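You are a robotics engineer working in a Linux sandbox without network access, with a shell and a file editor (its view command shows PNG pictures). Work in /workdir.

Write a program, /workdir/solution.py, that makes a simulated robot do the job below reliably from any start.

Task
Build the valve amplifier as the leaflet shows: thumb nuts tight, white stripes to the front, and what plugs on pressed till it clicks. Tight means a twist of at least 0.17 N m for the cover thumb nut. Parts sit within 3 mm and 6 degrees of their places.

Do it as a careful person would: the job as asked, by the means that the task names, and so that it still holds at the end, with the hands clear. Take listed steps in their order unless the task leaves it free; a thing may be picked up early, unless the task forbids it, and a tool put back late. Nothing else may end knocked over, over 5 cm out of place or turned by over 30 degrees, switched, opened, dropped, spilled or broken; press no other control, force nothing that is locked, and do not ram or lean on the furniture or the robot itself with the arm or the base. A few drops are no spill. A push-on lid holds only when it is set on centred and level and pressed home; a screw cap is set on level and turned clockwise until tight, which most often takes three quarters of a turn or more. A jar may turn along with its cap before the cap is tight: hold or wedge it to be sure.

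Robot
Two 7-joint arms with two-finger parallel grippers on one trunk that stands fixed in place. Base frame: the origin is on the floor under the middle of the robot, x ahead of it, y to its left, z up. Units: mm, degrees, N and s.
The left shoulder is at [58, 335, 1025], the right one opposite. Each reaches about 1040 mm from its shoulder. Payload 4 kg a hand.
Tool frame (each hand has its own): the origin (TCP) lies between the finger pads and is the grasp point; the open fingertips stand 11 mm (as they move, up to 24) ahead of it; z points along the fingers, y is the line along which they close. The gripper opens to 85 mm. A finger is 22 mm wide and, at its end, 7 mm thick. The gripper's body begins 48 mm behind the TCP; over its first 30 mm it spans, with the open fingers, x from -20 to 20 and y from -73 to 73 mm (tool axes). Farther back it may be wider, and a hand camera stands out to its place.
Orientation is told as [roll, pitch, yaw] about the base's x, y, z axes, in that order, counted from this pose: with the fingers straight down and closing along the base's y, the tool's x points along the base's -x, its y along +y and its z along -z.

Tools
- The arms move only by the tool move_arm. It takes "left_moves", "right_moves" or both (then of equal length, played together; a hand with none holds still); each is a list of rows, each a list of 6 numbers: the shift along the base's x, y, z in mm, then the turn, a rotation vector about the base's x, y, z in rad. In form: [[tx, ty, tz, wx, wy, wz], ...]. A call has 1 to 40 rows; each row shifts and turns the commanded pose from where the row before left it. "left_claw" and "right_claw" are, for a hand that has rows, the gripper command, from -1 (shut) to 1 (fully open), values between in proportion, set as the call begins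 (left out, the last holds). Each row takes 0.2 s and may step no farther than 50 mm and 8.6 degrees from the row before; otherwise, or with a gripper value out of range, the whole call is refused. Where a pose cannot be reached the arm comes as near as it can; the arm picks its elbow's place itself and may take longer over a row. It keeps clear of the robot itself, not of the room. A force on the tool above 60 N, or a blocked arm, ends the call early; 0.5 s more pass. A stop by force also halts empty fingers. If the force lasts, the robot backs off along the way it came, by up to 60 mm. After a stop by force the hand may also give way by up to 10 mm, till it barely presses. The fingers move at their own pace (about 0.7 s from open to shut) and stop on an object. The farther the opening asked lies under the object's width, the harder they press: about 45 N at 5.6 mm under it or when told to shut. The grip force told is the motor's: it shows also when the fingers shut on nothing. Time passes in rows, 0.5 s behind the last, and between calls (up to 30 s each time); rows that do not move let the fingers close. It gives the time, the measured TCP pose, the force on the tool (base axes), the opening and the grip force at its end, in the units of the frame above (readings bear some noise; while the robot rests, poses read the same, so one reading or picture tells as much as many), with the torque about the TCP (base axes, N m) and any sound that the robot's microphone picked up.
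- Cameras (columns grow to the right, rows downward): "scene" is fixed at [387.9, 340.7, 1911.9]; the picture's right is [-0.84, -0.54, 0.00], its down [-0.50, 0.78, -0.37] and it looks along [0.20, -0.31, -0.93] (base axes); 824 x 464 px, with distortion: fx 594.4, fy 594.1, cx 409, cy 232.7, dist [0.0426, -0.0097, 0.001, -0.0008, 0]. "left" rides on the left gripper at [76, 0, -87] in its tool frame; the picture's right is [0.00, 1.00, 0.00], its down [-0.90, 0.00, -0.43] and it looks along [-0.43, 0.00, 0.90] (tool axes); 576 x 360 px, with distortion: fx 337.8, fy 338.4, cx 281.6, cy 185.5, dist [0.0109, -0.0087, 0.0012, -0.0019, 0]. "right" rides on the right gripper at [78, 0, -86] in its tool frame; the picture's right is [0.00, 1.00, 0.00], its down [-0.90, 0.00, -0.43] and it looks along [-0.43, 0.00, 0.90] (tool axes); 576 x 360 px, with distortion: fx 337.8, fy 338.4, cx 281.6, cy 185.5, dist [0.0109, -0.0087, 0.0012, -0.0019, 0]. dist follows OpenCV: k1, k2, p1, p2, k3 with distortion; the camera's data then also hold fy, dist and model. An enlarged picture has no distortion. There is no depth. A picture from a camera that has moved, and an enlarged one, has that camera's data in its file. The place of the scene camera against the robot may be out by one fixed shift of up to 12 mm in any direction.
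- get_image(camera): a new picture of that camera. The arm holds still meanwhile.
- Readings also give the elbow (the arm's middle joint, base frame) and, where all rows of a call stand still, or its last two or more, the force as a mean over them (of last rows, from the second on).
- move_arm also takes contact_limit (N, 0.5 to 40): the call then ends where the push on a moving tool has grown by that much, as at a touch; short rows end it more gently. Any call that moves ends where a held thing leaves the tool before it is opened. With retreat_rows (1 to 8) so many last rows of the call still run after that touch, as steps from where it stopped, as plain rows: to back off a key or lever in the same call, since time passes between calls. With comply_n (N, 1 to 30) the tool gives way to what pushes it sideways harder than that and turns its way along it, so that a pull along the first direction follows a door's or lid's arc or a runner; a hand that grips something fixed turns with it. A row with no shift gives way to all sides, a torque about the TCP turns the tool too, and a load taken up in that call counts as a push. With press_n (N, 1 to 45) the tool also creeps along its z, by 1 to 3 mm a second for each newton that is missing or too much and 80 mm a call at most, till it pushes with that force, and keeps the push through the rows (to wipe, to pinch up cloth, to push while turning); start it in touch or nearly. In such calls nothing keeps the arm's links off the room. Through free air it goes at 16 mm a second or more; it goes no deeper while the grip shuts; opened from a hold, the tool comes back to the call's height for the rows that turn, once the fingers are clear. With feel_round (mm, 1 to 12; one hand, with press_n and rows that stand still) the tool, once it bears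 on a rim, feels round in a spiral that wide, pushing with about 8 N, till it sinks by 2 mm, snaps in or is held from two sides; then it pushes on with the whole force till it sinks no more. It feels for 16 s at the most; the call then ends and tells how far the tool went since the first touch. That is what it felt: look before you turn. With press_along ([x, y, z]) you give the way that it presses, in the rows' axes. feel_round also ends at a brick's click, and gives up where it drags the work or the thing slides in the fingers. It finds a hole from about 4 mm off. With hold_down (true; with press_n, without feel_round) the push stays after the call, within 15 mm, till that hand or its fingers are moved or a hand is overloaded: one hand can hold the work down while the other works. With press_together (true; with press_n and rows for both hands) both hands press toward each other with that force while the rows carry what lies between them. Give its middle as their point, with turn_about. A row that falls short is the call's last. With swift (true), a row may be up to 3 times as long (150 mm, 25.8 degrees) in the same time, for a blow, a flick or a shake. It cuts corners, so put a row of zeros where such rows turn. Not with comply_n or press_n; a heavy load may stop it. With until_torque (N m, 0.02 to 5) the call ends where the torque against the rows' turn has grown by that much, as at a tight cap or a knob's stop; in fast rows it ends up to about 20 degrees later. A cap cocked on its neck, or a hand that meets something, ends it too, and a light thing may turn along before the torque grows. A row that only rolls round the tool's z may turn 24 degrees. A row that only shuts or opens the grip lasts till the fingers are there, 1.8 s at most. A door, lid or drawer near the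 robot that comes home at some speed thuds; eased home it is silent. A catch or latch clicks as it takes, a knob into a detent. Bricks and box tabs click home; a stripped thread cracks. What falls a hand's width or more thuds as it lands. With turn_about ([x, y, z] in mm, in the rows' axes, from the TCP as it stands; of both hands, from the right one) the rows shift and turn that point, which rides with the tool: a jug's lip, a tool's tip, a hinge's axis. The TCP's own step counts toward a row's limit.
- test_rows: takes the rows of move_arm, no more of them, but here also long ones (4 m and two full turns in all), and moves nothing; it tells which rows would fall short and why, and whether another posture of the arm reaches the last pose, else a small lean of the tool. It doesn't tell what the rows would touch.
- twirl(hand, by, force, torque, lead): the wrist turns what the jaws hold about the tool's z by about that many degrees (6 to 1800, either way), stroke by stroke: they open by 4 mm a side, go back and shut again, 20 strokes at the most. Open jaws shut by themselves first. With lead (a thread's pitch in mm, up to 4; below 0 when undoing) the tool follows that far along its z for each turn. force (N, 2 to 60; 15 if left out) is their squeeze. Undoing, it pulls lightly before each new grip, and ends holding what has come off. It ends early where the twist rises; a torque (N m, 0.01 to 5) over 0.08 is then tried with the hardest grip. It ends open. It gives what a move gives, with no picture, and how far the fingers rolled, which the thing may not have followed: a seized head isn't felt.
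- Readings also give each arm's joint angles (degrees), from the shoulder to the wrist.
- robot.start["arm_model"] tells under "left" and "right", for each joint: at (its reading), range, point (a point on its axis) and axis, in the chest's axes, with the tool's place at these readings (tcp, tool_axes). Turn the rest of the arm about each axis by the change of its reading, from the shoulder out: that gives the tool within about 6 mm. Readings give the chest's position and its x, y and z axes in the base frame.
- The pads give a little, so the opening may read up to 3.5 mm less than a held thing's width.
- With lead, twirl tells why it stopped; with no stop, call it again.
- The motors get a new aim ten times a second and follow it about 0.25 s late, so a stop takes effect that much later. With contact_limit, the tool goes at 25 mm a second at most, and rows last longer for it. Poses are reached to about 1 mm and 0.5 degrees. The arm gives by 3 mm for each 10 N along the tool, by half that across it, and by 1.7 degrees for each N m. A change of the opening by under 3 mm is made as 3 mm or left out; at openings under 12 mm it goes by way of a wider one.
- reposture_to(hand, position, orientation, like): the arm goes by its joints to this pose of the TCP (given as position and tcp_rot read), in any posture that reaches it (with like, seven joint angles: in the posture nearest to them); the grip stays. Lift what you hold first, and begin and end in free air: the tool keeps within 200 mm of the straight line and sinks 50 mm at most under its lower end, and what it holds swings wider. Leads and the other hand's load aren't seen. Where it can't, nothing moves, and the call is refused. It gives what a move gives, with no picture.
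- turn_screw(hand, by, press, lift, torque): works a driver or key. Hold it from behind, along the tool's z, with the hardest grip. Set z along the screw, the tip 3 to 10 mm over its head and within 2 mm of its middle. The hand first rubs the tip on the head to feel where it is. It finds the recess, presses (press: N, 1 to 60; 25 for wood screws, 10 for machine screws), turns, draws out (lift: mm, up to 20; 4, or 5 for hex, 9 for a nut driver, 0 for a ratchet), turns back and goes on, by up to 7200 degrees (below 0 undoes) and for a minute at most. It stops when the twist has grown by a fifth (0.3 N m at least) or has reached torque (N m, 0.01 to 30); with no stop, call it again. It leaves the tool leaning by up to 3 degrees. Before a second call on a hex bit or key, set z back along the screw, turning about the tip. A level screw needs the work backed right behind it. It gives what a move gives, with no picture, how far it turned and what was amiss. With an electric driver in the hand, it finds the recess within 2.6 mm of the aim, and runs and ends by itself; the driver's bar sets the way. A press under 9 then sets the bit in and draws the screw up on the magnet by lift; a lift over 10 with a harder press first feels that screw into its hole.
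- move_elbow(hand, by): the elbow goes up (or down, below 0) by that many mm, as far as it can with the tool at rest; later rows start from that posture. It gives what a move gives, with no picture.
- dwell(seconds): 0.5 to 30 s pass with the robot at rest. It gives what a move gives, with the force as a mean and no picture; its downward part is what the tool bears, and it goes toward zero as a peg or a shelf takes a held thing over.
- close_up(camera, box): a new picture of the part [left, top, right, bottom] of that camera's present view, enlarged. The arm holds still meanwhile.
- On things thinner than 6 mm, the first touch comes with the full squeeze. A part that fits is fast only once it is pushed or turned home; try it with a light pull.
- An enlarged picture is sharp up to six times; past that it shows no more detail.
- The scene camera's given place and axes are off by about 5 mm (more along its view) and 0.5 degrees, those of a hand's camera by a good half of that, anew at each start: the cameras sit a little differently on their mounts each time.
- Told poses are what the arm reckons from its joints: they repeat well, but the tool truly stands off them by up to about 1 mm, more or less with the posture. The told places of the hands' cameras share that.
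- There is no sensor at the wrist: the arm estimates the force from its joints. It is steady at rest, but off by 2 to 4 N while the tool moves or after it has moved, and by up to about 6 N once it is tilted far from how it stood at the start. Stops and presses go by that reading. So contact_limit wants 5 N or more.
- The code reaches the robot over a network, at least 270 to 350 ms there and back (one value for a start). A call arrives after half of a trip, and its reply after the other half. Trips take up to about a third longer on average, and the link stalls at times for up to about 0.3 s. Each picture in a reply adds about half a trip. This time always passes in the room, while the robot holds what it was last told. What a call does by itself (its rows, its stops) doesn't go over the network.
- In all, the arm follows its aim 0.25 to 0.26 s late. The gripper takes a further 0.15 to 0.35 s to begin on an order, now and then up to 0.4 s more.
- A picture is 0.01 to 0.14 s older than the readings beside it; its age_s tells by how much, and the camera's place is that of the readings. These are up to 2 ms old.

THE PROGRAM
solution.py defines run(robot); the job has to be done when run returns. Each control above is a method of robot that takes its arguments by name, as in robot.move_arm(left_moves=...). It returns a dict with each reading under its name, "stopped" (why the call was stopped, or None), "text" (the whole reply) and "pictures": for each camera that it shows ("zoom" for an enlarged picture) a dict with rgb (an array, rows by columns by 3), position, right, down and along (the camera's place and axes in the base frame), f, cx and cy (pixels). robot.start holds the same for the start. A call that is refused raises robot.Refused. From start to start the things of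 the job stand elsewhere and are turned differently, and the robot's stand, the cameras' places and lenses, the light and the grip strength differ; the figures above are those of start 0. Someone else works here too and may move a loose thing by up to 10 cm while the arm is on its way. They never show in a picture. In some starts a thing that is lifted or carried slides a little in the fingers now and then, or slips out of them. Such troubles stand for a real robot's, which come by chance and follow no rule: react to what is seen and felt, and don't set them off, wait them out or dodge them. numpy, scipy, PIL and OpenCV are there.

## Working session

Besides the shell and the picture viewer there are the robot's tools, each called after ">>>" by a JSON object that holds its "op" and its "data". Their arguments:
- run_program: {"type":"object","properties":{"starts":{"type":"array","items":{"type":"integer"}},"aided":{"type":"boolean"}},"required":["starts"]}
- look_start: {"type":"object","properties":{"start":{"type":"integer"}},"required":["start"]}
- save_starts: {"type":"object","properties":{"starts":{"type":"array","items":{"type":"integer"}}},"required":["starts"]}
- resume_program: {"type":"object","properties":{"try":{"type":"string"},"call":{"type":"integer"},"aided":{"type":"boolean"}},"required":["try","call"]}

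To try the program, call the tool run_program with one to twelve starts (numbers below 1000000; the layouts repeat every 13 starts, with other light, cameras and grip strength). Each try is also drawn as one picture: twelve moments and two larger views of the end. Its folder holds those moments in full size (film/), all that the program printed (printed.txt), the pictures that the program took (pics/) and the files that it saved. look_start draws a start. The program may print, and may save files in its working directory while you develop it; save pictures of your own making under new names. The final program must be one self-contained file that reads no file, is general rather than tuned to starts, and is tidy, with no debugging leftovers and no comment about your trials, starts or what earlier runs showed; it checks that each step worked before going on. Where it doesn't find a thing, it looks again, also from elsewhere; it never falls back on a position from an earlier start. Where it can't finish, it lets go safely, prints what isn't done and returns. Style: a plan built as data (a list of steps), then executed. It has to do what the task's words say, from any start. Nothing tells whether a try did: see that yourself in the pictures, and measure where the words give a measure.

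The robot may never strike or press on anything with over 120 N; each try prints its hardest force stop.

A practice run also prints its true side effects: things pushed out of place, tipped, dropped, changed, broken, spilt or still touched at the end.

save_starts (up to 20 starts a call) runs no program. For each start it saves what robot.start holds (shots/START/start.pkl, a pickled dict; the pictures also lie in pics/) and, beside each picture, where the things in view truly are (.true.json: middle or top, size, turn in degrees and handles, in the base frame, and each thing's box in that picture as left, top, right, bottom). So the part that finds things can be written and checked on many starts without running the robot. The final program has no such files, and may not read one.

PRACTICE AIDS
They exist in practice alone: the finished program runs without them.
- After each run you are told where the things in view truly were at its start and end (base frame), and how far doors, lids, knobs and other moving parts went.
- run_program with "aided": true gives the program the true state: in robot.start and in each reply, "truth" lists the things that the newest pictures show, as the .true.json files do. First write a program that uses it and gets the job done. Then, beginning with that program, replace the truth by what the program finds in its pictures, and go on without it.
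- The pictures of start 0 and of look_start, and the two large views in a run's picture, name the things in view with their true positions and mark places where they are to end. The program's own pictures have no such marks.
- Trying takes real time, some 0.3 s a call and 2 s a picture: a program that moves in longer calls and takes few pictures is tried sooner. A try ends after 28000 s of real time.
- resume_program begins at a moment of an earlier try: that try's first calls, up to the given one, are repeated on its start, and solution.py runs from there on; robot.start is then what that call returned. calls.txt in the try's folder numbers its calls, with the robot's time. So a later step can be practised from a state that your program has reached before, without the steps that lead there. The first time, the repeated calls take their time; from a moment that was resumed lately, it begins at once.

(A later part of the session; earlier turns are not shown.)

```bash
cd /workdir && cat src/30_parts.py src/40_view.py src/52_room.py
```

```text
# ---------------------------------------------------------------------------
# The kit. Each part has its origin in the face that it sits on, z up and its stripe toward -y.
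# The chassis has its origin in the middle of its plate, and its front toward -y.
# ---------------------------------------------------------------------------

TABLE_HEIGHT = 750.0  # about; the chassis tells it more closely
PLATE_HEIGHT = 50.0
MAT_THICKNESS = 11.0
SOCKET_HEIGHT = 12.0
RING_HEIGHT = 15.0
STUD_TOP = 61.0

FILTER_SOCKETS = [(-52, 62), (52, 62)]
RECTIFIER_SOCKETS = [(0, -12)]
POWER_SOCKETS = [(-122, -12), (-61, -12), (61, -12), (122, -12)]
DRIVER_SOCKETS = [(-122, -74), (122, -74)]
SOCKETS = FILTER_SOCKETS + RECTIFIER_SOCKETS + POWER_SOCKETS + DRIVER_SOCKETS
STUDS = [(-118, 62), (118, 62)]
FUSE_HOLDER = (0, 62)
SHAFTS = [(-58, -72), (0, -72), (58, -72)]

CHASSIS = Shape(
    lathes=[(c, (16.5, 0, "china side", 16.5, 12, "china", 10.3, 12, "groove", 0, 12)) for c in SOCKETS]
    + [(FUSE_HOLDER, (8.6, 0, "black", 8.6, 22.5, "iron", 4.7, 22.5, "hole", 0, 22.5))]
    + [(c, (3, 43.5, "steel", 3, 60, "steel", 2, STUD_TOP, "steel", 0, STUD_TOP)) for c in STUDS]
    + [(c, (5.7, 0, "steel", 5.7, 2, "steel", 2.9, 2, "steel", 2.9, 15.5, "steel", 2, 16.5, "steel", 0, 16.5))
       for c in SHAFTS],
    boxes=[((-149.7, -104.7, -PLATE_HEIGHT), (149.7, 104.7, 0), "wall", "plate"),
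           ((149.7, -106, -PLATE_HEIGHT), (162, 106, 0.3), "cheek", "cheek"),
           ((-162, -106, -PLATE_HEIGHT), (-149.7, 106, 0.3), "cheek", "cheek")]
    + [((x - 22.5, y - 22.5, 0), (x + 22.5, y + 22.5, 43.5), "iron", "iron") for x, y in STUDS],
    marks=[((x - 1, y - 15.7, 12), (x + 1, y - 11.7, 12.05), "mark") for x, y in SOCKETS])


def octal_base(paint):
    return 0, -12, paint, 4, -12, paint, 4, -9.5, "pins", 9.5, -9.5, "pins", 9.5, 0, paint, 15.3, 0, paint, 15.3, 20


def valve(paint, radius, height):
    dome = [value for angle in np.radians([0, 20, 40, 60, 78])
            for value in (radius * np.cos(angle), height - 13 + 13 * np.sin(angle), "mirror")]
    profile = (*octal_base(paint), "glass", min(radius, 14), 20, "glass", radius, 30, "glass", *dome, 0, height)
    return Shape([((0, 0), profile)], marks=[((-2, -15.4, 1), (2, -15.3, 19.5), "stripe")])


RECTIFIER, POWER_VALVE, DRIVER = valve("black", 18.1, 91.3), valve("brown", 14.4, 77.3), valve("red", 13.4, 57.3)
CAPACITOR = Shape([((0, 0), (*octal_base("black"), "blue", 14.9, 20.2, "blue", 14.9, 57,
                             "blue", 13.3, 59, "blue", 11.5, 59, "lid", 0, 59))],
                  marks=[((-2, -15.4, 1), (2, -15.3, 55), "stripe")])
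COVER = Shape([((0, 0), (4.5, 49.05, "hole", 0, 49.05))], [((-28.1, -28.1, 0), (28.1, 28.1, 49), "green", "green top")])
NUT = Shape([((0, 0), (0, 0, "hole", 3, 0, "brass", 7, 0, "brass side", 7, 5, "brass", 12.4, 5, "brass side",
                       12.4, 14, "brass", 3, 14, "hole", 0, 14))])
FUSE = Shape([((0, 0), (0, -20, "steel", 3.2, -20, "steel", 3.2, 0, "orange", 9, 0, "orange", 9, 13,
                        "orange", 8, 14, "orange", 0, 14))])
KNOB = Shape([((0, 0), (0, 0, "hole", 4, 0, "black", 13, 0, "black", 13, 17.8, "gloss", 12, 18.8, "gloss", 0, 18.8))],
             marks=[((-1.1, -13.1, 1.2), (1.1, -13, 17.8), "stripe"), ((-1.1, -12, 18.8), (1.1, -1.5, 18.85), "stripe")])
RING = Shape([((0, 0), (18, 0, "wood", 18, RING_HEIGHT, "wood top", 11, RING_HEIGHT, "bore", 11, 0, "mat", 0, 0))])
FUSE_STAND = Shape([((0, 0), (11.8, 0, "wood", 11.8, 21, "wood top", 4.5, 21, "hole", 0, 21))])


@dataclass(eq=False)
class Kind:
    """A kind of thing: its shape, how it comes to rest, and how it goes onto the chassis."""
    name: str
    shape: Shape
    count: int
    radius: float = 0.0  # of the drum on which it lies on its side
    seats: tuple = ()  # its poses on the chassis
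    entry: float = 0.0  # how high over its seat it stands if it misses
    gate: float = 0.0  # once it is lower than this, it has gone in
    home: float = 0.0  # how high over its seat it then comes to rest, till it is made fast
    period: int = 15  # the least turn after which it looks the same, as far as the planner cares
    plug: bool = False  # stands upright only in a ring
    clicks: bool = True

    @property
    def striped(self):
        return bool(self.shape.marks)

    @property
    def least_gain(self):
        return 1.5 * self.shape.radius ** 2

    def standing(self, yaw=0.0):
        return turn(Z, yaw) @ shift(0, 0, RING_HEIGHT if self.plug else FUSE_STAND.high[2] * (self.shape is FUSE))

    def lying(self, yaw):
        return shift(0, 0, self.radius) @ turn(Z, yaw) @ turn(Y, 90) @ shift(-self.shape.middle[2] * Z)

    def rests(self):
        """Its poses on level ground, with its middle over the origin."""
        if self.shape is COVER:
            return [self.standing(yaw) for yaw in range(0, 90, 15)]
        on_its_head = [shift(self.shape.high[2] * Z) @ turn(Y, 180)] * (self.shape in (FUSE, NUT))
        return [self.standing(), *on_its_head, *(self.lying(yaw) for yaw in range(0, 360, 15) if self.radius)]


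def seats(places, height):
    return tuple(shift(x, y, height) for x, y in places)


def plug_kind(name, shape, radius, sockets):
    return Kind(name, shape, len(sockets), radius, seats(sockets, SOCKET_HEIGHT), 12, 6.5, 2.5, period=360, plug=True)


KINDS = {kind.name: kind for kind in (
    Kind("cover", COVER, 2, 28.1, seats(STUDS, 0), entry=44, gate=3, period=90, clicks=False),
    Kind("thumb nut", NUT, 2, 12.2, seats(STUDS, 49), entry=12, gate=9, home=6, clicks=False),
    Kind("fuse carrier", FUSE, 1, 9, seats([FUSE_HOLDER], 22.5), entry=20, gate=16, home=2.5),
    plug_kind("capacitor", CAPACITOR, 15.1, FILTER_SOCKETS),
    plug_kind("rectifier", RECTIFIER, 17.5, RECTIFIER_SOCKETS),
    plug_kind("power valve", POWER_VALVE, 15, POWER_SOCKETS),
    plug_kind("driver valve", DRIVER, 15, DRIVER_SOCKETS),
    Kind("knob", KNOB, 3, 13, seats(SHAFTS, 3), entry=13.5, gate=9, home=1.7, period=360),
    Kind("ring", RING, 9), Kind("fuse stand", FUSE_STAND, 1))}


def fingertip(width):
    """How far the fingertips stand ahead of the TCP at this opening."""
    return np.sqrt(57.15 ** 2 - (width / 2 - 5.7) ** 2) - 32.6


def pad_edges(width):
    """The light edges of the finger pads, as the hand's camera sees them, against the dark of the fingers."""
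    half, tip = width / 2, fingertip(width)
    return Shape(boxes=[((10, -200, -200), (10.7, 200, 200), "rubber", "rubber")],
                 marks=[((10.7, y, tip - 38), (10.75, y + 5.1, tip - 4.1), "pad") for y in (half + 1.7, -half - 6.8)])


@functools.lru_cache(maxsize=None)
def gripper(width):
    """The hand and its wrist in the tool frame, at an opening in whole mm."""
    half, tip, shut = width / 2, fingertip(width), 1 - width / 85
    knuckle = np.array([half + 7, tip - 45])
    corner = np.array([half + 25, tip - 51])
    links = [((12.7, -77.6), knuckle, 19.5, 5), (knuckle, corner, 13.5, 2),
             (corner, (62 - 4 * shut, 26 * shut - 90), 13.5, 4), ((62 - 4 * shut, 26 * shut - 90), (40, -85), 8, 2)]
    side = [((-11, half, tip - 38), (11, half + 7, tip)), ((-7.5, half + 7, tip - 45), (7.5, half + 13, tip - 6))]
    for start, end, depth, count in links:
        side += [((-depth, y - 6, z - 6), (depth, y + 6, z + 6)) for y, z in np.linspace(start, end, count + 1)]
    boxes = side + [((low[0], -high[1], low[2]), (high[0], -low[1], high[2])) for low, high in side]
    boxes += [((-15, -20, -62), (15, 20, -49)), ((-15, -33, -74), (15, 33, -62)), ((-20, -43, -100), (20, 43, -74)),
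              ((-53, -17, -121), (-28, 17, -83)), ((67, -13, -116), (99, 13, -83)), ((38, -6, -126), (70, 6, -103)),
              ((30, -49, -170), (79, 49, -136))]
    barrel = (0, -370, "finger", 62, -370, "finger", 62, -255, "finger", 38, -255, "finger", 38, -98, "finger", 0, -98)
    return Shape([((0, 0), barrel)], [(low, high, "finger", "finger") for low, high in boxes])


@functools.lru_cache(maxsize=None)
def gripper_points(width):
    """Points on the hand, closest together at its fingertips."""
    zones = ((5, -20, 50), (11, -125, -20), (24, -400, -125))
    hulls = [(gripper(width).hull(spacing), low, high) for spacing, low, high in zones]
    return np.vstack([points[(low < points[:, 2]) & (points[:, 2] <= high)] for points, low, high in hulls])


# ---------------------------------------------------------------------------
# Pictures, and fitting a shape to its edges in them
# ---------------------------------------------------------------------------

class View:
    """A picture without distortion, and the pose of its camera (x right, y down, z ahead)."""

    def __init__(self, picture):
        self.hands, self.tool, self.width = [], None, None  # the hand that took it: as a body, and as its readings
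        u, _, vt = np.linalg.svd(np.c_[picture["right"], picture["down"], picture["along"]])
        self.pose = self.told = pose(u @ vt, picture["position"])
        self.f, self.centre = picture["f"], np.array([picture["cx"], picture["cy"]])
        self.rgb = cv2.GaussianBlur(np.asarray(picture["rgb"], np.float32), (0, 0), 0.7)
        self.size, self.softer = np.array(self.rgb.shape[1::-1]), {}

    @property
    def eye(self):
        return self.pose[:3, 3]

    def project(self, points):
        p = (np.asarray(points, float) - self.eye) @ self.pose[:3, :3]
        return p[..., :2] / np.maximum(p[..., 2:], 1e-3) * self.f + self.centre

    def rays(self, pixels):
        p = (np.asarray(pixels, float) - self.centre) / self.f
        return unit(np.concatenate([p, np.ones_like(p[..., :1])], -1) @ self.pose[:3, :3].T)

    def grain(self, points):
        """The size of a pixel in mm at these points."""
        return (np.asarray(points, float) - self.eye) @ self.pose[:3, 2] / self.f

    def shows(self, pixels, margin=2):
        return np.all((pixels >= margin) & (pixels <= self.size - 1 - margin), axis=-1)

    def holds(self, body):
        """Whether some of the body may be in the picture."""
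        grain = self.grain(body.middle)
        return grain > 0 and self.shows(self.project(body.middle), -body.shape.radius / grain)

    def blurred(self, pixels):
        if pixels not in self.softer:
            self.softer[pixels] = cv2.GaussianBlur(self.rgb, (0, 0), pixels)
        return self.softer[pixels]

    def sample(self, pixels, image=None):
        image = self.rgb if image is None else image
        flat = np.asarray(pixels, np.float32).reshape(-1, 2)
        padded = np.resize(flat, (-(-len(flat) // 1024), 1024, 2))
        values = cv2.remap(image, padded, None, cv2.INTER_LINEAR, borderMode=cv2.BORDER_REPLICATE)
        return values.reshape(-1, *image.shape[2:])[:len(flat)].reshape(*pixels.shape[:-1], *image.shape[2:])


class Outline:
    """The edges of a body that a view should show, with the change of colour expected across each."""

    def __init__(self, view, body, others, spacing):
        self.view = view
        local, tangents = body.shape.edges(apply(inverse(body.pose), view.eye), spacing)
        points = apply(body.pose, local)
        keep = view.shows(view.project(points), 4) & (view.grain(points) > 0)
        self.local, self.tangents = local[keep], tangents[keep]
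        points, pixels, normals = self.at(body.pose)
        grain, reach = view.grain(points), np.linalg.norm(points - view.eye, axis=1)
        beside = normals * np.maximum(0.3 / grain, 1.0)[:, None]
        (d0, m0, o0), (d1, m1, o1) = (trace([body, *others, *view.hands], view.eye, view.rays(pixels + side * beside))
                                      for side in (-1, 1))
        slack = 2.5 + 3 * grain
        own = ((o0 == 0) & (np.abs(d0 - reach) < slack + 2)) | ((o1 == 0) & (np.abs(d1 - reach) < slack + 2))
        hidden = ((o0 != 0) & (d0 < reach - 2)) | ((o1 != 0) & (d1 < reach - 2)) | (np.minimum(d0, d1) < reach - slack - 3)
        step = PALETTE[m1] - PALETTE[m0]
        vague = SHINY[m0] | SHINY[m1] | (m0 < 0) | (m1 < 0)
        clear = (m0 != m1) & (vague | (np.linalg.norm(step, axis=1) > 30))
        sides = np.c_[m0, m1]
        apart = (o0 != o1) | (np.maximum(d0, d1) > reach + slack + 6)
        unsure = np.isin(sides, [MATERIAL["glass"], MATERIAL["pins"]]).any(1) & (apart | SHINY[sides].all(1))
        unsure |= (sides == MATERIAL["wall"]).any(1)  # fainter than the shadow at its foot
        keep = own & ~hidden & clear & ~unsure
        self.local, self.tangents = self.local[keep], self.tangents[keep]
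        self.step, self.vague = unit(step[keep]), (vague | (np.abs(step.mean(1)) < 20))[keep]
        self.strength = np.where(vague, 26, np.clip(0.25 * np.linalg.norm(step, axis=1), 13, 26))[keep]

    def at(self, T):
        """The edge points with the body at this pose, their pixels and their normals in the picture."""
        points = apply(T, self.local)
        pixels = self.view.project(points)
        along = unit(self.view.project(points + 0.1 * self.tangents @ T[:3, :3].T) - pixels)
        return points, pixels, np.c_[-along[:, 1], along[:, 0]]

    def responses(self, T, reach):
        """How much the picture looks like each edge, at offsets (mm) across it."""
        points, pixels, normals = self.at(T)
        grain = self.view.grain(points)
        pitch = max(np.median(grain) * 0.7, reach / 25)
        count = int(np.ceil(reach / pitch)) + 3
        offsets = np.arange(-count, count + 1) * pitch
        spots = pixels[:, None] + normals[:, None] * (offsets / grain[:, None])[..., None]
        along = np.c_[normals[:, 1], -normals[:, 0]][:, None]
        colours = sum(self.view.sample(spots + k * along) for k in (-1.5, 0, 1.5)) / 3
        change = (colours[:, 4:] - colours[:, :-4] + colours[:, 3:-1] - colours[:, 1:-3]) / 1.5
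        signed = np.maximum(np.einsum("ijk,ik->ij", change, self.step), 0)
        response = np.where(self.vague[:, None], 0.7 * np.linalg.norm(change, axis=2), signed)
        return offsets[2:-2], response * self.view.shows(spots[:, 2:-2])

    def measure(self, T, reach):
        """For each edge point: the offset (mm) of the likeliest edge nearby, and its weight."""
        offsets, response = self.responses(T, reach)
        inner = response[:, 1:-1]
        peak = (inner >= response[:, :-2]) & (inner > response[:, 2:])
        merit = peak * inner / (inner + 60) * np.exp(-0.5 * (offsets[1:-1] / reach) ** 2)
        rows, best = np.arange(len(response)), merit.argmax(1) + 1
        before, here, after = (response[rows, best + k] for k in (-1, 0, 1))
        fraction = np.clip(0.5 * (after - before) / np.maximum(2 * here - before - after, 1e-6), -0.5, 0.5)
        weight = np.clip(1.3 * here / self.strength - 0.3, 0, 1) * (merit.max(1) > 0)
        return offsets[best] + fraction * (offsets[1] - offsets[0]), weight

    def jacobian(self, T, about):
        """How each edge point moves across its edge (mm) with a shift, and a turn about a point."""
        points, pixels, normals = self.at(T)
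        slant = -np.sum(normals * (pixels - self.view.centre), axis=1) / self.view.f
        across = np.c_[normals, slant] @ self.view.pose[:3, :3].T
        return np.c_[across, np.cross(points - about, across)]


@dataclass
class Fit:
    pose: np.ndarray
    support: float = 0.0  # the share of the expected edges that were seen
    count: int = 0  # how many edge points were seen
    information: np.ndarray = None  # inverse covariance of the pose, about the shape's middle


def belief(shifts, turns, axes=np.eye(3)):
    """The inverse covariance of a pose with these deviations (mm, degrees) along and about the axes."""
    frame = np.kron(np.eye(2), axes)
    return frame @ np.diag(1 / np.r_[np.broadcast_to(shifts, 3), np.radians(np.broadcast_to(turns, 3))] ** 2) @ frame.T


def fit_edges(views, body, prior, others=(), reaches=(3, 2, 1, 0.6), spacing=2.0):
    """Moves a body till its edges lie on those of the pictures. The others may hide it or lie behind it."""
    T, start, about = body.pose, body.pose, body.middle
    views = [view for view in views if view.holds(body)]
    fit = Fit(T)
    for reach in reaches:
        outlines = [Outline(view, Body(body.shape, T), others, spacing) for view in views]
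        outlines = [outline for outline in outlines if len(outline.local) > 3]
        if not outlines:
            return Fit(T)
        for _ in range(2):
            rows, offsets, weights, noise = [], [], [], []
            for outline in outlines:
                grain = np.median(outline.view.grain(apply(T, outline.local)))
                offset, weight = outline.measure(T, max(reach, 1.5 * grain))
                rows.append(outline.jacobian(T, about))
                offsets.append(offset)
                weights.append(weight)
                noise.append(np.full(len(offset), max(0.15, 0.5 * grain)))
            J, offsets, weights, noise = np.vstack(rows), *map(np.concatenate, (offsets, weights, noise))
            so_far, step = motion(start, T, about), np.zeros(6)
            for scale in (reach, reach / 2, reach / 3, reach / 4):
                misfit = (offsets - J @ step) / np.maximum(scale, noise)
                w = weights / (1 + misfit ** 2) ** 2 / (3 * np.maximum(noise, scale / 2)) ** 2
                information = J.T @ (J * w[:, None])
                step = np.linalg.solve(information + prior, J.T @ (w * offsets) - prior @ so_far)
            T = twist(step, about) @ T
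        seen = weights * (np.abs(offsets - J @ step) < 3 * noise)
        fit = Fit(T, seen.sum() / len(seen), int(seen.sum()), information)
    return fit


def slide_to_edges(views, body, motions, others=(), blur=1.0):
    """The pose, out of those that these small motions give, whose edges show best. blur is in mm."""
    poses = np.asarray(motions) @ body.pose
    scores = np.zeros(len(poses))
    for view in (view for view in views if view.holds(body)):
        outline = Outline(view, body, others, max(2.0, body.shape.radius / 30))
        if len(outline.local) > 3:
            points, _, normals = outline.at(body.pose)
            soft = max(1, blur / np.median(view.grain(points)))
            image = view.blurred(round(2 * soft) / 2)
            pixels = view.project(carried(poses, outline.local))
            change = view.sample(pixels + soft * normals, image) - view.sample(pixels - soft * normals, image)
            response = np.where(outline.vague, 0.7 * np.linalg.norm(change, axis=2), np.sum(change * outline.step, 2))
            scores += np.sum(np.tanh(response / 40) * view.shows(pixels), 1)
    return poses[scores.argmax()] if scores.any() else body.pose


def lattice(reach, pitch, axes=np.eye(3)):
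    """Shifts on a grid, up to the reach along each of the axes."""
    steps = [np.arange(-(r // pitch), r // pitch + 1) * pitch for r in np.broadcast_to(reach, 3)]
    return np.array([shift(axes @ offset) for offset in itertools.product(*steps)])


# ---------------------------------------------------------------------------
# Free room: a height map of what stands on the table, and paths over it
# ---------------------------------------------------------------------------

CELL = 2.0
MAP_CORNER = np.array([300.0, -760.0])
MAP_SIZE = np.array([400, 760])
MAP_PLACES = MAP_CORNER + CELL * np.stack(np.indices(MAP_SIZE), -1)


def cells(points):
    index = np.clip(np.rint((points[..., :2] - MAP_CORNER) / CELL), 0, MAP_SIZE - 1).astype(np.intp)
    return index[..., 0], index[..., 1]


def disc(radius):
    reach = int(radius / CELL)
    return (np.hypot(*(np.indices((2 * reach + 1,) * 2) - reach)) <= radius / CELL).astype(np.uint8)


class Terrain:
    def __init__(self, ground, bodies=()):
        self.ground, self.maps = ground, {}
        self.things = np.zeros(MAP_SIZE, np.float32)
        for body in bodies:
            points = apply(body.pose, body.shape.skin(1.3)[0])
            np.maximum.at(self.things, cells(points), points[:, 2].astype(np.float32))

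    def grown(self, margin):
        if margin not in self.maps:
            self.maps[margin] = np.maximum(cv2.dilate(self.things, disc(margin)) + 0.6 * margin, self.ground + 1)
        return self.maps[margin]

    def depth(self, points, margin):
        """How far each point reaches into the ground, or into the margin around things."""
        return np.maximum(self.grown(margin)[cells(points)] - points[..., 2], 0)

    def headroom(self, poses, load):
        """How far each pose has to rise to take the load well over everything."""
        return self.depth(carried(poses, load) - 8 * Z, 12).max(1)

    def arch(self, A, B, load, long_way=False):
        """Rows from A to B in an arch that takes the load over everything."""
        line = np.array([A, *blend(A, B, long_way, step=8, step_angle=2.5)])
        floor = line[:, 2, 3] + self.headroom(line, load)
        floor[1:-1] = np.maximum(floor[1:-1], ndimage.maximum_filter1d(floor * (floor > line[:, 2, 3]), 5)[1:-1])
        line[:, 2, 3] = upper_hull(floor)
        corners = [[A, line[0]], line, [line[-1], B]]
        return [T for leg in corners if len(leg) > 2 or distance(*leg) > 1 or leg is line for T in thin_out(leg)]


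def upper_hull(heights):
    """The lowest curve over these heights that has no dip."""
    index = np.arange(len(heights))
    corners = [0]
    while corners[-1] < index[-1]:
        last = corners[-1]
        corners.append(last + 1 + int(np.argmax((heights[last + 1:] - heights[last]) / (index[last + 1:] - last))))
    return np.interp(index, corners, heights[corners])


def thin_out(line):
    """As few rows as follow this dense line of poses."""
    dense = [line[0]] + [T for A, B in zip(line, line[1:]) for T in blend(A, B, step=8, step_angle=1.4)]
    rows, last = [], dense[0]
    for here, after in zip(dense[1:], dense[2:]):
        if distance(last, after) > 47 or angle_between(last, after) > 8.4:
            rows.append(last := here)
    return rows + [dense[-1]]
```

```bash
cd /workdir && ls runs | tail -20 && for s in 143 144 145 146 147 148 149; do echo "== $s"; grep -vE "^done" runs/021_start$s/printed.txt | sort | uniq -c | sort -rn | head -12 | cut -c1-160; done; cat src/90_dev.py; cat t56.py
```

```text
018_start14
018_start4
019_start130
019_start131
019_start132
019_start133
020_start143
020_start144
020_start145
020_start146
020_start147
020_start148
020_start149
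021_start143
021_start144
021_start145
021_start146
021_start147
021_start148
021_start149
== 143
      6   no fuse carrier can be gripped
      1 FAILED put on fuse carrier 1
== 144
      7   no power valve was found
      3   a pose is out of the left hand's reach
      2   the rectifier met something on its way
      1 not done: put on power valve 4, put on driver valve 1, put on driver valve 2, put on knob 1, put on knob 2, put on knob 3
      1 FAILED put on rectifier 1
      1 FAILED put on power valve 4
      1   the right hand did not get through: stopped in row 4 (right hand): the held thing left the tool; the commanded pose is now the measured one
      1   the left hand fell short
      1   no rectifier can be gripped
== 145
== 146
      1   a capacitor could not be seen well enough
== 147
      7   no power valve can be gripped
      2   the power valve could not be made out
      1 FAILED put on power valve 4
      1   the cover is no longer between the fingers
      1   reposture_to was refused: it found no way there; nothing moved
== 148
      7   no capacitor can be gripped
      1 FAILED put on capacitor 2
      1   the knob is not between the fingers as it was
      1   the chassis was not where it had been
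== 149
      4   a capacitor could not be seen well enough


# DEV ONLY
import os, pickle, time, traceback
np.set_printoptions(precision=1, suppress=True, linewidth=400)
DEV = dict(job=None, calls=0, views=0, t=0.0, cpu=time.process_time(), file=None, only=None, t0=time.time(), limit=7000)
def log(*a):
    line = f"[{DEV['calls']} v{DEV['views']} {DEV['t']:.0f}s] " + ' '.join(str(x).replace('\n', '') for x in a)
    if DEV['job'] is None: return os.environ.get('V') and print(line)
    if DEV['file'] is None: DEV['file'] = open('log.txt', 'w')
    DEV['file'].write(line + '\n'); DEV['file'].flush()
def note(link, name, arguments, reply):
    DEV['calls'] += 1; DEV['t'] = reply.get('time', DEV['t'])
    if time.time() - DEV['t0'] > DEV['limit']: log('OUT OF TIME'); raise SystemExit
    if 'truth' in reply: DEV['truth'] = reply['truth']
    heard = [l for l in reply['text'].splitlines() if l.startswith('heard')]
    if reply.get('stopped') or heard or name == 'reposture_to' or 'press_n' in arguments:
        n = 'left' if 'left_moves' in arguments or arguments.get('hand') == 'left' else 'right'
        extra = [l for l in reply['text'].splitlines() if not l.startswith(('left', 'right', 'time', 'chest', 'truth', 'heard', 'stop'))]
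        log('  call', name, {k: v for k, v in arguments.items() if 'moves' not in k and k not in ('like', 'position', 'orientation')}, str(reply.get('stopped'))[:110], heard, reply.get(n + '_force'), reply.get(n + '_width'), str(extra)[:200])
def moved(h, poses, reply, options):
    extra = [l for l in reply['text'].splitlines() if not l.startswith(('left_', 'right_', 'time', 'chest', 'truth', 'heard', 'stop', 'left joints', 'right joints'))]
    log('    mv', h.name[0], len(poses) - 1, {k[-5:]: round(v, 2) if isinstance(v, float) else v for k, v in options.items()}, 'at', h.pose[:3, 3], 'err', h.pose[:3, 3] - poses[-1][:3, 3], round(angle_between(h.pose, poses[-1]), 1),
        'F', h.reading('force'), 'Mz', h.reading('wrist_torque')[2], 'w', h.width, 'q', h.joints.round().astype(int), str(extra)[:200] if extra else '')
def freeze(job):
    S = job.scene
    tup = lambda t: (t.kind.name, t.pose, t.mounted, t.read)
    return dict(hands=[(h.told_mount, h.mount, h.balance, h.aim, h.parked) for h in job.hands], chassis=S and S.chassis.pose, things=S and [tup(t) for t in S.things],
                load=job.load and (tup(job.load.thing), job.load.grasp, job.load.width))
def keep(hand, view):
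    DEV['views'] += 1
    job = DEV['job']
    if job is None: return
    os.makedirs('v', exist_ok=True)
    pickle.dump(dict(call=DEV['calls'], hand=hand.name, jpg=cv2.imencode('.webp', np.clip(view.rgb, 0, 255).astype('u1'), [cv2.IMWRITE_WEBP_QUALITY, 96])[1], told=view.told, pose=view.pose, f=view.f, centre=view.centre,
                     tool=view.hands[0].pose, width=view.width, truth=DEV.get('truth'), **freeze(job)), open(f"v/{DEV['views']}.pkl", 'wb'))
def checkpoint(job, plan):
    log('== done; next:', plan[0].name if plan else None, 'cpu', round(time.process_time() - DEV['cpu']), 'real', round(time.time() - DEV['t0']))
    S = job.scene
    if not os.path.exists('scene.pkl'):
        pickle.dump(({k: v for k, v in S.__dict__.items() if isinstance(v, np.ndarray)}, S.mat.shape.boxes, S.mat.pose, S.table.shape.boxes, S.table.pose), open('scene.pkl', 'wb'))
    pickle.dump(dict(left=len(plan), **freeze(job)), open(f"cp{DEV['calls']}.pkl", 'wb'))
def thaw(folder, state):
    S = Scene.__new__(Scene); arrays, mb, mp, tb, tp = pickle.load(open(folder + '/scene.pkl', 'rb')); S.__dict__.update(arrays)
    S.mat, S.table, S.chassis = Body(Shape(boxes=mb), mp), Body(Shape(boxes=tb), tp), Body(CHASSIS, state['chassis'])
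    S.things = [Thing(KINDS[n].shape.plain, T, KINDS[n], m, read) for n, T, m, read in state['things']]
    return S
def begin(job, plan):
    DEV['job'] = job
    import builtins
    plain = builtins.print
    globals()['print'] = lambda *a: (log('PRINT', *a), plain(*a) if not str(a[0]).startswith('done') else None)
    cfg = eval(open('/workdir/cfg.txt').read()); cfg = cfg.get(int(os.getcwd().split('start')[-1]), cfg)
    if cfg.get('resume') and job.link.robot.start['time'] > 1:
        folder, call = cfg['resume']; state = pickle.load(open(f'{folder}/cp{call}.pkl', 'rb'))
        job.scene = thaw(folder, state); job.planner = Planner(job.scene, job.hands); DEV['calls'] += call
        for h, x in zip(job.hands, state['hands']): h.told_mount, h.mount, h.balance, h.aim, h.parked = x
        plan = plan[len(plan) - state['left']:]
    if cfg.get('only'): plan = [s for s in plan if s.name.startswith('find') or any(k in s.name for k in cfg['only'])]
    DEV['limit'] = cfg.get('limit', 7000)
    for s in plan: s.tries = min(s.tries, cfg.get('tries', 99))
    if cfg.get('steps'): plan = plan[:cfg['steps']]
    return plan
import sys,glob,pickle,numpy as np
import dev; globals().update(dev.load())
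NAMES={'transformer cover':'cover','rectifier valve':'rectifier','filter capacitor':'capacitor','cover thumb nut':'thumb nut','pointer knob':'knob'}
for folder in sys.argv[1:]:
    fs=sorted(glob.glob(folder+'/v/*.pkl'),key=lambda f:int(f.split('/')[-1][:-4]))
    last=None
    for f in fs:
        d=pickle.load(open(f,'rb'))
        if not d['load'] or not d['truth']: continue
        (n,T,m,r),g,w=d['load']
        if abs(d['width']-w)>8: continue
        Tb=d['tool']@inverse(g); sh=KINDS[n].shape; mid=apply(Tb,sh.middle)
        c=[t for t in d['truth'] if NAMES.get(t['name'],t['name'])==n]
        if not c: print(folder[-3:],f.split('/')[-1],n,'not in truth'); continue
        t=min(c,key=lambda t:np.linalg.norm(mid-t['centre']))
        off=np.array(t['centre'])-mid
        if np.linalg.norm(off)>2.7: print(folder[-3:],f.split('/')[-1],d['call'],n,'off base',off,'tool',off@d['tool'][:3,:3],'tilt',round(180-lean(d['tool'])),'size',t.get('size'), 'w',d['width'])
print(t)
```

```bash
cd /workdir && cat src/50_arm.py | sed -n 1,104p; cat vv.py; cat t54.py
```

```text
# ---------------------------------------------------------------------------
# The arms' kinematics
# ---------------------------------------------------------------------------

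FINGERS_DOWN = np.diag([-1.0, 1.0, -1.0])


def tool_pose(position, yaw=0.0, tilt=0.0):
    """Fingers down, then tilted so that the wrist comes over to the camera's side, then turned."""
    return shift(position) @ turn(Z, yaw) @ turn(Y, -tilt) @ pose(FINGERS_DOWN)


def swing(a, b):
    """The rotation vector of the shortest turn from one direction to another."""
    axis = np.cross(a, b)
    return unit(axis) * np.arctan2(np.linalg.norm(axis), a @ b)


def blend(A, B, long_way=False, step=45.0, step_angle=8.2):
    """Evenly spaced poses from A (left out) to B: the z axis swings over while the tool rolls about it."""
    over = swing(A[:3, 2], B[:3, 2])
    roll = np.radians(heading((cv2.Rodrigues(over)[0] @ A[:3, :3]).T @ B[:3, 0]))
    roll -= np.copysign(2 * np.pi, roll) * long_way
    degrees = np.degrees(np.hypot(np.linalg.norm(over), roll))
    count = max(1, int(np.ceil(max(distance(A, B) / step, degrees / step_angle))))
    return [pose(cv2.Rodrigues(s * over)[0] @ A[:3, :3] @ cv2.Rodrigues(s * roll * Z)[0],
                 A[:3, 3] + s * (B[:3, 3] - A[:3, 3])) for s in np.arange(1, count + 1) / count]


def euler_zyz(R):
    """Both sets of z-y-z angles (degrees) of these rotations, along a new first axis."""
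    a = np.stack([np.arctan2(R[..., 1, 2], R[..., 0, 2]), np.arccos(np.clip(R[..., 2, 2], -1, 1)),
                  np.arctan2(R[..., 2, 1], -R[..., 2, 0])], -1)
    return np.degrees(np.stack([a, a * [1, -1, 1] + [np.pi, 0, np.pi]]))


class Kinematics:
    """A seven-joint arm: ball shoulder, elbow, ball wrist."""

    def __init__(self, model, chest):
        self.points, self.axes = apply(chest, model["point"]), np.array(model["axis"]) @ chest[:3, :3].T
        self.tool = chest @ pose(np.transpose(model["tool_axes"]), model["tcp"])
        for i in reversed(range(7)):  # undo the joints, which leaves the arm stretched upward
            back = turn(self.axes[i], -model["at"][i], self.points[i])
            self.points[i + 1:] = apply(back, self.points[i + 1:])
            self.axes[i + 1:] = self.axes[i + 1:] @ back[:3, :3].T
            self.tool = back @ self.tool
        self.signs = np.sign(self.axes.sum(1))
        self.limits = np.array(model["range"], float)
        self.shoulder = self.points[1]
        self.upper, self.fore, self.hand = np.diff([*self.points[[1, 3, 5], 2], self.tool[2, 3]])

    def forward(self, q):
        """The tool's pose, the Jacobian (mm and rad per rad) and the elbow at these joint angles."""
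        T, points, axes = np.eye(4), np.zeros((7, 3)), np.zeros((7, 3))
        for i in range(7):
            points[i], axes[i] = apply(T, self.points[i]), T[:3, :3] @ self.axes[i]
            T = T @ turn(self.axes[i], q[i], self.points[i])
        T = T @ self.tool
        return T, np.vstack([np.cross(axes, T[:3, 3] - points).T, axes.T]), points[3]

    def ease(self, q, elbow):
        """How far (degrees) a posture is from joint stops, a straight elbow or wrist, and the table."""
        stops = np.minimum(q - self.limits[:, 0], self.limits[:, 1] - q).min(-1)
        return np.minimum.reduce([stops, q[..., 3] - 12, np.abs(q[..., 5]) - 4, (elbow[..., 2] - 1020) / 5])

    def follow(self, q, path):
        """The joint angles at the end of a path that is followed with the least motion, and the least ease."""
        q, least = np.array(q, float), np.inf
        weights = np.r_[1, 1, 1, 300, 300, 300]
        for goal in path:
            for _ in range(6):
                T, J, elbow = self.forward(q)
                error = weights * np.r_[goal[:3, 3] - T[:3, 3], rotvec(goal[:3, :3] @ T[:3, :3].T)]
                if np.linalg.norm(error) < 1.5:
                    break
                J = J * weights[:, None]
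                q += np.degrees(J.T @ np.linalg.solve(J @ J.T + 100 * np.eye(6), error))
            else:
                return q, -90.0
            least = min(least, self.ease(q, elbow))
        return q, least

    def postures(self, goals):
        """For each goal: joint angles for a range of elbow places and both wrist flips, and their ease."""
        goals = np.asarray(goals)
        to_wrist = goals[:, :3, 3] - self.hand * goals[:, :3, 2] - self.shoulder
        span = np.linalg.norm(to_wrist, axis=1)[:, None, None]
        line = unit(to_wrist)[:, None]
        side = unit(np.cross(Z, line))
        swivel = np.radians(np.arange(-84, 85, 12))[:, None]
        out = np.cross(line, side) * np.cos(swivel) + side * np.sin(swivel)
        cosine = np.clip((span ** 2 + self.upper ** 2 - self.fore ** 2) / (2 * span * self.upper), -1, 1)
        upper = line * cosine + out * np.sqrt(1 - cosine ** 2)
        fore = unit(to_wrist[:, None] - self.upper * upper)
        hinge = np.cross(out, line)
        frame = [np.stack([np.cross(hinge, link), hinge, link], -1) for link in (upper, fore)]
        bend = np.degrees(np.arccos(np.clip(np.sum(upper * fore, -1), -1, 1)))[..., None]
        wrist = euler_zyz(frame[1].swapaxes(-1, -2) @ (goals[:, :3, :3] @ self.tool[:3, :3].T)[:, None])
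        trunk = np.concatenate([euler_zyz(frame[0])[0], bend], -1)
        q = wrap(np.concatenate([np.stack([trunk, trunk]), wrist], -1) * self.signs)
        return q, self.ease(q, np.stack([self.shoulder + self.upper * upper] * 2))
import dev,pickle,sys,cv2,numpy as np
G=dev.load(); globals().update(G)
def get(folder,n):
    d=pickle.load(open(f'{folder}/v/{n}.pkl','rb'))
    v=View.__new__(View); v.rgb=cv2.imdecode(d['jpg'],cv2.IMREAD_COLOR).astype('f4'); v.told=d['told']; v.pose=d['pose']; v.f=d['f']; v.centre=d['centre']
    v.size=np.array(v.rgb.shape[1::-1]); v.softer={}; v.width=d['width']; v.tool=d['tool']
    v.hands=[Body(gripper(round(np.clip(v.width+2,0,85))),d['tool'])]
    S=thaw(folder,d) if d['chassis'] is not None else None
    held=None
    if d['load']:
        (n_,T,m,read),grasp,w=d['load']; held=Thing(KINDS[n_].shape.plain,d['tool']@inverse(grasp),KINDS[n_],m,read)
    return v,S,held,d
if __name__=='__main__':
    folder=sys.argv[1]; ims=[]
    plain='-p' in sys.argv
    for n in [a for a in sys.argv[2:] if a!='-p']:
        v,S,held,d=get(folder,int(n))
        bodies=[b for b in [S.chassis,*S.things]+([held] if held else []) if v.holds(b)] if S else []
        im=dev.overlay(G,v,[] if plain else bodies,S.bodies()+([held] if held else []) if S else [],S=1 if len(sys.argv)>6 else 1.4,spacing=2)
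        cv2.putText(im,n,(5,20),0,0.7,(255,255,0),2); ims.append(im)
    dev.save('vv',ims,2 if len(ims)<5 else 3)
from t30 import *
st=pickle.load(open('shots/1/start.pkl','rb')); H=[FakeHand(n,st) for n in ('left','right')]
for h in H: h.mount=pose(np.array([[0,1,0],[-.9,0,-.43],[-.43,0,.9]]).T/np.array([1,.99745,.99745]),(77,0,-87))
def ok(S,target,towards,span):
    terrain=S.terrain(); best=0
    for hand in H:
        poses=hand.vantages(target,span,towards)
        poses=poses[(terrain.headroom(poses,gripper_points(60))==0)&(poses[:,2,2]<-0.4)]
        if len(poses): best=max(best,hand.arm.postures(poses)[1].max())
    return best
for L in map(int,sys.argv[1:]):
    S=scene(L)
    rings=[t for t in S.things if t.shape is RING]
    for slant,span in ((35,300),(25,300),(25,240),(30,240)):
        tab=np.array([[ok(S,r.pose[:3,3]+45*Z,direction(b,slant),span)>10 for b in range(0,360,30)] for r in rings])
        print(L,slant,span,len(rings),tab.sum(0))
    print(np.array([r.pose[:2,3] for r in rings]).round().astype(int).tolist())
```

```bash
cd /workdir && OMP_NUM_THREADS=1 python3 t56.py runs/021_start144 runs/021_start149 2>&1 | cut -c1-200 | head -50; grep -nE "PRINT|held|left the tool|lowered|felt|== done" runs/021_start144/log.txt | cut -c1-260 | head -120
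```

```text
144 72.pkl 380 rectifier off base [ -8.1   8.  -26.3] tool [-15.8   0.1  23.8] tilt 10 size [36.0, 36.0, 103.0] w 34.7
144 73.pkl 386 rectifier off base [ -6.1   6.3 -22.9] tool [-14.7  -0.1  19.6] tilt 16 size [36.0, 36.0, 103.0] w 34.7
144 116.pkl 499 power valve off base [-0.1 -0.1 -2.9] tool [-0.6  0.1  2.8] tilt 9 size [31.0, 31.0, 89.0] w 28.0
144 178.pkl 632 power valve off base [-3.4 -2.9 12.1] tool [ 8.8  0.2 -9.4] tilt 33 size [31.0, 31.0, 89.0] w 30.4
149 39.pkl 270 fuse carrier off base [-0.6 -3.2 -0.5] tool [ 3.  -0.3 -1.2] tilt 30 size [18.0, 18.0, 34.0] w 17.3
149 107.pkl 448 capacitor off base [ 0.6 -1.9 -2.3] tool [-1.  -0.1  2.8] tilt 60 size [31.0, 31.0, 71.0] w 29.9
149 170.pkl 626 power valve off base [-2.5 -0.6  3.5] tool [ 1.8 -0.8 -3.8] tilt 60 size [31.0, 31.0, 89.0] w 28.8
149 171.pkl 628 power valve off base [-1.5 -0.4  3.3] tool [ 2.3 -0.4 -2.8] tilt 63 size [31.0, 31.0, 89.0] w 28.8
149 172.pkl 630 power valve off base [-2.  -0.7  2.5] tool [ 1.3 -0.4 -3. ] tilt 63 size [31.0, 31.0, 89.0] w 28.8
149 197.pkl 719 knob off base [ 2.1 -1.7  2.6] tool [ 2.7  0.4 -2.5] tilt 0 size [26.0, 26.0, 19.0] w 25.9
149 198.pkl 721 knob off base [ 2.1 -1.2  1.4] tool [ 2.4  0.  -1.4] tilt 1 size [26.0, 26.0, 19.0] w 25.9
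149 205.pkl 751 knob off base [  0.6  58.7 -26.8] tool [45.2 41.8 19.3] tilt 10 size [26.0, 26.0, 19.0] w 25.6
149 206.pkl 753 knob off base [ -0.4  58.5 -17.3] tool [46.8 37.9  9.4] tilt 10 size [26.0, 26.0, 19.0] w 25.6
149 207.pkl 758 knob off base [  0.9  59.6 -20.7] tool [46.9 40.2 12.9] tilt 9 size [26.0, 26.0, 19.0] w 25.6
149 208.pkl 760 knob off base [ -0.2  58.8 -17.4] tool [44.2 41.  11. ] tilt 9 size [26.0, 26.0, 19.0] w 25.6
149 213.pkl 784 knob off base [ -1.8 117.5 -29.4] tool [-84.5 -81.6  29.5] tilt 0 size [26.0, 26.0, 19.0] w 25.6
149 214.pkl 786 knob off base [  0.3 115.6 -16.5] tool [-82.3 -81.2  16.5] tilt 0 size [26.0, 26.0, 19.0] w 25.6
{'name': 'pointer knob', 'centre': [628.0, 38.0, 824.0], 'size': [26.0, 26.0, 19.0], 'yaw': -91.0, 'tilt': 0, 'foot_top_z': [814.0, 833.0]}
9:[16 v10 19s] PRINT done: find the chassis and the parts
10:[16 v10 19s] == done; next: put on cover 1 cpu 34 real 124
20:[25 v12 68s]   call move_arm {} stopped in row 4 (right hand): the held thing left the tool; the commanded pose is now the measured one [] [0.6, 3.0, -2.0] 18.4 []
23:[25 v12 68s] PRINT   the right hand did not get through: stopped in row 4 (right hand): the held thing left the tool; the commanded pose is now the measured one
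42:[40 v16 92s] held 0.8 98 2.92 [[-0.4 -0.1 -0.2] [-0.  -0.4  0.1]] 0.79 97 2.91 [[-0.  -0.1 -0.1] [-0.1 -1.4  0.1]]
46:[42 v17 96s] held 0.81 100 3.09 [[ 0.  -0.  -0.1] [-0.1  0.1 -0. ]] 0.83 105 3.1 [[-0.3 -0.  -0.2] [-0.1  0.9 -0.1]]
50:[44 v18 98s] held 0.83 102 3.2 [[-0.  -0.  -0. ] [-0.1  0.1  0. ]] 0.84 105 3.21 [[-0.3 -0.  -0.2] [-0.1  0.9 -0. ]]
54:[46 v18 103s] lowered 0.1
59:[49 v19 106s] PRINT done: put on cover 1
60:[49 v19 106s] == done; next: put on cover 2 cpu 38 real 273
72:[58 v22 122s] held 0.75 155 2.91 [[ 0.3  0.  -0.3] [ 0.3 -0.   0.1]] 0.75 155 2.91 [[ 0.3  0.  -0.4] [ 0.3  0.   0.1]]
76:[60 v23 125s] held 0.74 152 2.59 [[-0.   0.  -0. ] [ 0.1  0.   0.1]] 0.73 151 2.59 [[-0.   0.  -0.1] [ 0.   0.   0.1]]
80:[62 v23 131s] lowered 0.2
85:[65 v24 134s] PRINT done: put on cover 2
86:[65 v24 134s] == done; next: put on thumb nut 1 cpu 39 real 339
97:[74 v27 151s] held 0.76 53 4.72 [[-0.3  0.   0. ] [ 0.  -0.1  0. ]] 0.78 55 4.68 [[-0.6 -0.  -0. ] [ 0.   2.8  0. ]]
101:[76 v28 154s] held 0.82 58 4.68 [[-0.1 -0.   0. ] [ 0.  -0.   0. ]] 0.73 60 4.58 [[-0.8  0.   0.2] [ 0.   5.8 -0. ]]
105:[78 v29 157s] held 0.78 55 4.64 [[ 0.   0.   0.1] [-0.  -0.   0. ]] 0.71 58 4.53 [[-0.7  0.   0.2] [ 0.   5.9 -0. ]]
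110:[80 v29 161s] lowered 6.7
115:[83 v30 164s] PRINT done: put on thumb nut 1
116:[83 v30 164s] == done; next: tighten thumb nut 1 cpu 42 real 404
233:[175 v31 367s] PRINT done: tighten thumb nut 1
234:[175 v31 367s] == done; next: put on thumb nut 2 cpu 43 real 1169
247:[185 v34 386s] held 0.57 50 3.26 [[-0.4 -0.2 -0.1] [ 0.1 -0.  -0. ]] 0.59 52 3.22 [[-0.2 -0.1 -1.9] [ 0.   0.1 -0. ]]
251:[187 v35 388s] held 0.55 48 3.35 [[-0.1  0.  -0.1] [ 0.  -0.  -0. ]] 0.56 47 3.43 [[ 0.6 -0.   0.6] [ 0.  -3.5  0. ]]
255:[189 v36 390s] held 0.51 45 3.22 [[-0. -0. -0.] [ 0. -0. -0.]] 0.6 50 3.42 [[ 0.8 -0.   0.5] [ 0.  -3.3  0. ]]
260:[191 v36 394s] lowered 6.4
265:[194 v37 397s] PRINT done: put on thumb nut 2
266:[194 v37 397s] == done; next: tighten thumb nut 2 cpu 44 real 1233
367:[273 v38 590s] PRINT done: tighten thumb nut 2
368:[273 v38 590s] == done; next: put on fuse carrier 1 cpu 45 real 1959
378:[282 v41 609s] held 0.86 93 3.57 [[-0.4  0.  -0.5] [ 0.   0.  -0.5]] 0.58 60 3.63 [[-1.5  0.1  2.8] [-0.  12.4  0.2]]
383:[284 v41 614s] lowered -0.2
396:[295 v44 632s] held 0.69 65 2.91 [[ 0.  -0.7  0.1] [-0.1 -0.1  0. ]] 0.66 63 2.93 [[ 1.  -0.6 -0.1] [ 0.  -2.2 -0. ]]
400:[297 v45 635s] held 0.71 67 3.01 [[ 0.  -0.2  0.1] [-0.1 -0.1 -0. ]] 0.7 67 3.0 [[ 0.  -0.2  0.1] [-0.1 -0.3 -0. ]]
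405:[299 v45 639s] lowered 13.7
417:[306 v46 648s] PRINT done: put on fuse carrier 1
418:[306 v46 648s] == done; next: put on capacitor 1 cpu 52 real 2055
438:[320 v52 677s] held 0.85 113 3.0 [[ 0.1  0.2 -0.1] [ 0.6 -0.1  0. ]] 0.6 78 2.99 [[ 1.9 -0.1 -0.7] [ 0.1 -2.7  0. ]]
442:[322 v53 679s] held 0.87 117 2.96 [[-0.1  0.1  0. ] [ 0.2  0.1 -0. ]] 0.87 117 2.96 [[-0.1  0.1 -0. ] [ 0.2  0.1 -0. ]]
446:[324 v53 683s] lowered 2.8
463:[333 v55 696s] PRINT done: put on capacitor 1
464:[333 v55 696s] == done; next: put on capacitor 2 cpu 58 real 2123
493:[349 v64 732s] held 0.99 118 3.16 [[ 0.  -0.  -0.3] [-0.  -0.1 -0. ]] 0.99 119 3.16 [[ 0.  -0.  -0.4] [-0.  -0.1 -0. ]]
497:[351 v65 735s] held 1.0 120 3.0 [[-0.1  0.  -0.1] [ 0.   0.1  0. ]] 1.0 120 3.0 [[-0.1  0.  -0.1] [ 0.   0.1  0. ]]
501:[353 v66 737s] held 1.0 120 3.22 [[ 0.  0. -0.] [-0. -0. -0.]] 1.0 120 3.22 [[ 0.  0. -0.] [-0. -0. -0.]]
505:[355 v66 742s] lowered 2.7
522:[364 v68 754s] PRINT done: put on capacitor 2
523:[364 v68 754s] == done; next: put on rectifier 1 cpu 64 real 2200
542:[375 v71 781s] PRINT   the left hand fell short
547:[380 v72 789s] held 0.4 20 1.88 [[-0.2  0.3 -0. ] [ 0.1 -0.2 -0. ]] 0.58 34 2.08 [[ 0.   0.  -4.4] [ 0.1 -6.3  0. ]]
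554:[382 v72 792s] PRINT   the rectifier met something on its way
558:[386 v73 798s] held 0.59 37 1.99 [[-0.   0.   0. ] [ 0.1 -0.4  0. ]] 0.26 21 1.81 [[ -0.3  -0.  -12.2] [  0.1  -3.2   0. ]]
565:[388 v73 802s] PRINT   the rectifier met something on its way
568:[390 v73 805s] PRINT   a pose is out of the left hand's reach
571:[392 v73 809s] PRINT   a pose is out of the left hand's reach
574:[394 v73 812s] PRINT   a pose is out of the left hand's reach
588:[401 v74 825s] PRINT   no rectifier can be gripped
589:[401 v74 825s] PRINT FAILED put on rectifier 1
831:[472 v107 1012s] held 0.56 43 2.77 [[-0.5 -0.1 -0.1] [-0.2 -0.7 -0. ]] 0.52 43 2.79 [[ 0.4  0.  -6.2] [-0.2 -2.5 -0. ]]
835:[474 v108 1014s] held 0.64 50 2.99 [[-0.1 -0.  -0. ] [ 0.1 -0.2  0. ]] 0.48 38 3.29 [[ 0.1  0.1 -3.9] [-0.2 -5.7 -0.1]]
839:[476 v109 1016s] held 0.64 48 3.03 [[-0.   0.  -0. ] [ 0.  -0.2  0. ]] 0.5 39 3.18 [[ 0.1  0.2 -3.9] [-0.3 -6.  -0.1]]
843:[478 v109 1021s] lowered 2.3
858:[486 v111 1032s] PRINT done: put on power valve 1
859:[486 v111 1032s] == done; next: put on power valve 2 cpu 129 real 2655
878:[497 v115 1052s] held 0.73 66 2.88 [[ 0.3 -0.   0.6] [ 0.1  1.1 -0. ]] 0.75 68 2.9 [[ 0.  -0.   1.2] [ 0.1  0.7 -0. ]]
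882:[499 v116 1055s] held 0.75 68 3.09 [[-0.   0.   0.1] [-0.   0.2  0. ]] 0.76 68 3.08 [[-0.1  0.   0.1] [-0.   0.1  0. ]]
886:[501 v117 1058s] held 0.7 62 2.98 [[ 0.  -0.   0.1] [ 0.  -0.1  0. ]] 0.71 63 2.98 [[-0.1 -0.   0.2] [ 0.  -0.2  0. ]]
891:[503 v117 1063s] lowered 4.1
906:[511 v119 1073s] PRINT done: put on power valve 2
907:[511 v119 1073s] == done; next: put on power valve 3 cpu 133 real 2729
1338:[632 v178 1419s] held 0.39 59 1.73 [[ 0.5  0.1 -0.1] [-0.  -0.2 -0.4]] 0.31 53 1.64 [[  0.3   0.3  -2.8] [ -0.  -10.3  -0.3]]
1342:[634 v178 1423s] lowered -2.0
1583:[704 v210 1630s] held 0.83 67 2.31 [[-0.1  0.2  0.5] [-0.   1.  -0. ]] 0.78 64 2.32 [[-0.2  0.   0.9] [ 0.1  4.7 -0. ]]
1587:[706 v211 1632s] held 0.79 44 1.66 [[ 0.  -0.4  0.3] [-0.1  0.3  0. ]] 0.6 34 1.68 [[ 0.3 -0.7  1. ] [-0.3 -5.5 -0.1]]
1591:[708 v212 1634s] held 0.76 43 1.58 [[-0. -0.  0.] [ 0.  0. -0.]] 0.75 42 1.58 [[-0. -0.  0.] [-0.  0. -0.]]
1595:[710 v212 1639s] lowered 0.4
1640:[732 v220 1684s] held 0.69 53 3.46 [[ 0.4 -0.1  0.1] [-0.1 -0.5 -0. ]] 0.53 44 3.32 [[-0.1 -0.1 -5.1] [ 0.1 -2.8  0. ]]
1644:[734 v221 1686s] held 0.71 54 3.35 [[-0.   0.   0.1] [-0.   0.  -0. ]] 0.6 49 3.51 [[ 0.2 -0.1 -5.1] [ 0.2 -3.5  0.1]]
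1648:[736 v221 1690s] lowered 3.3
1663:[744 v223 1701s] PRINT done: put on power valve 3
1664:[744 v223 1701s] == done; next: put on power valve 4 cpu 321 real 3635
1853:[791 v247 1829s] PRINT   no power valve was found
2040:[839 v271 1958s] PRINT   no power valve was found
2229:[887 v295 2082s] PRINT   no power valve was found
2416:[935 v319 2209s] PRINT   no power valve was found
2605:[983 v343 2335s] PRINT   no power valve was found
2792:[1031 v367 2464s] PRINT   no power valve was found
2981:[1079 v391 2590s] PRINT   no power valve was found
2982:[1079 v391 2590s] PRINT FAILED put on power valve 4
2983:[1079 v391 2590s] PRINT not done: put on power valve 4, put on driver valve 1, put on driver valve 2, put on knob 1, put on knob 2, put on knob 3
```

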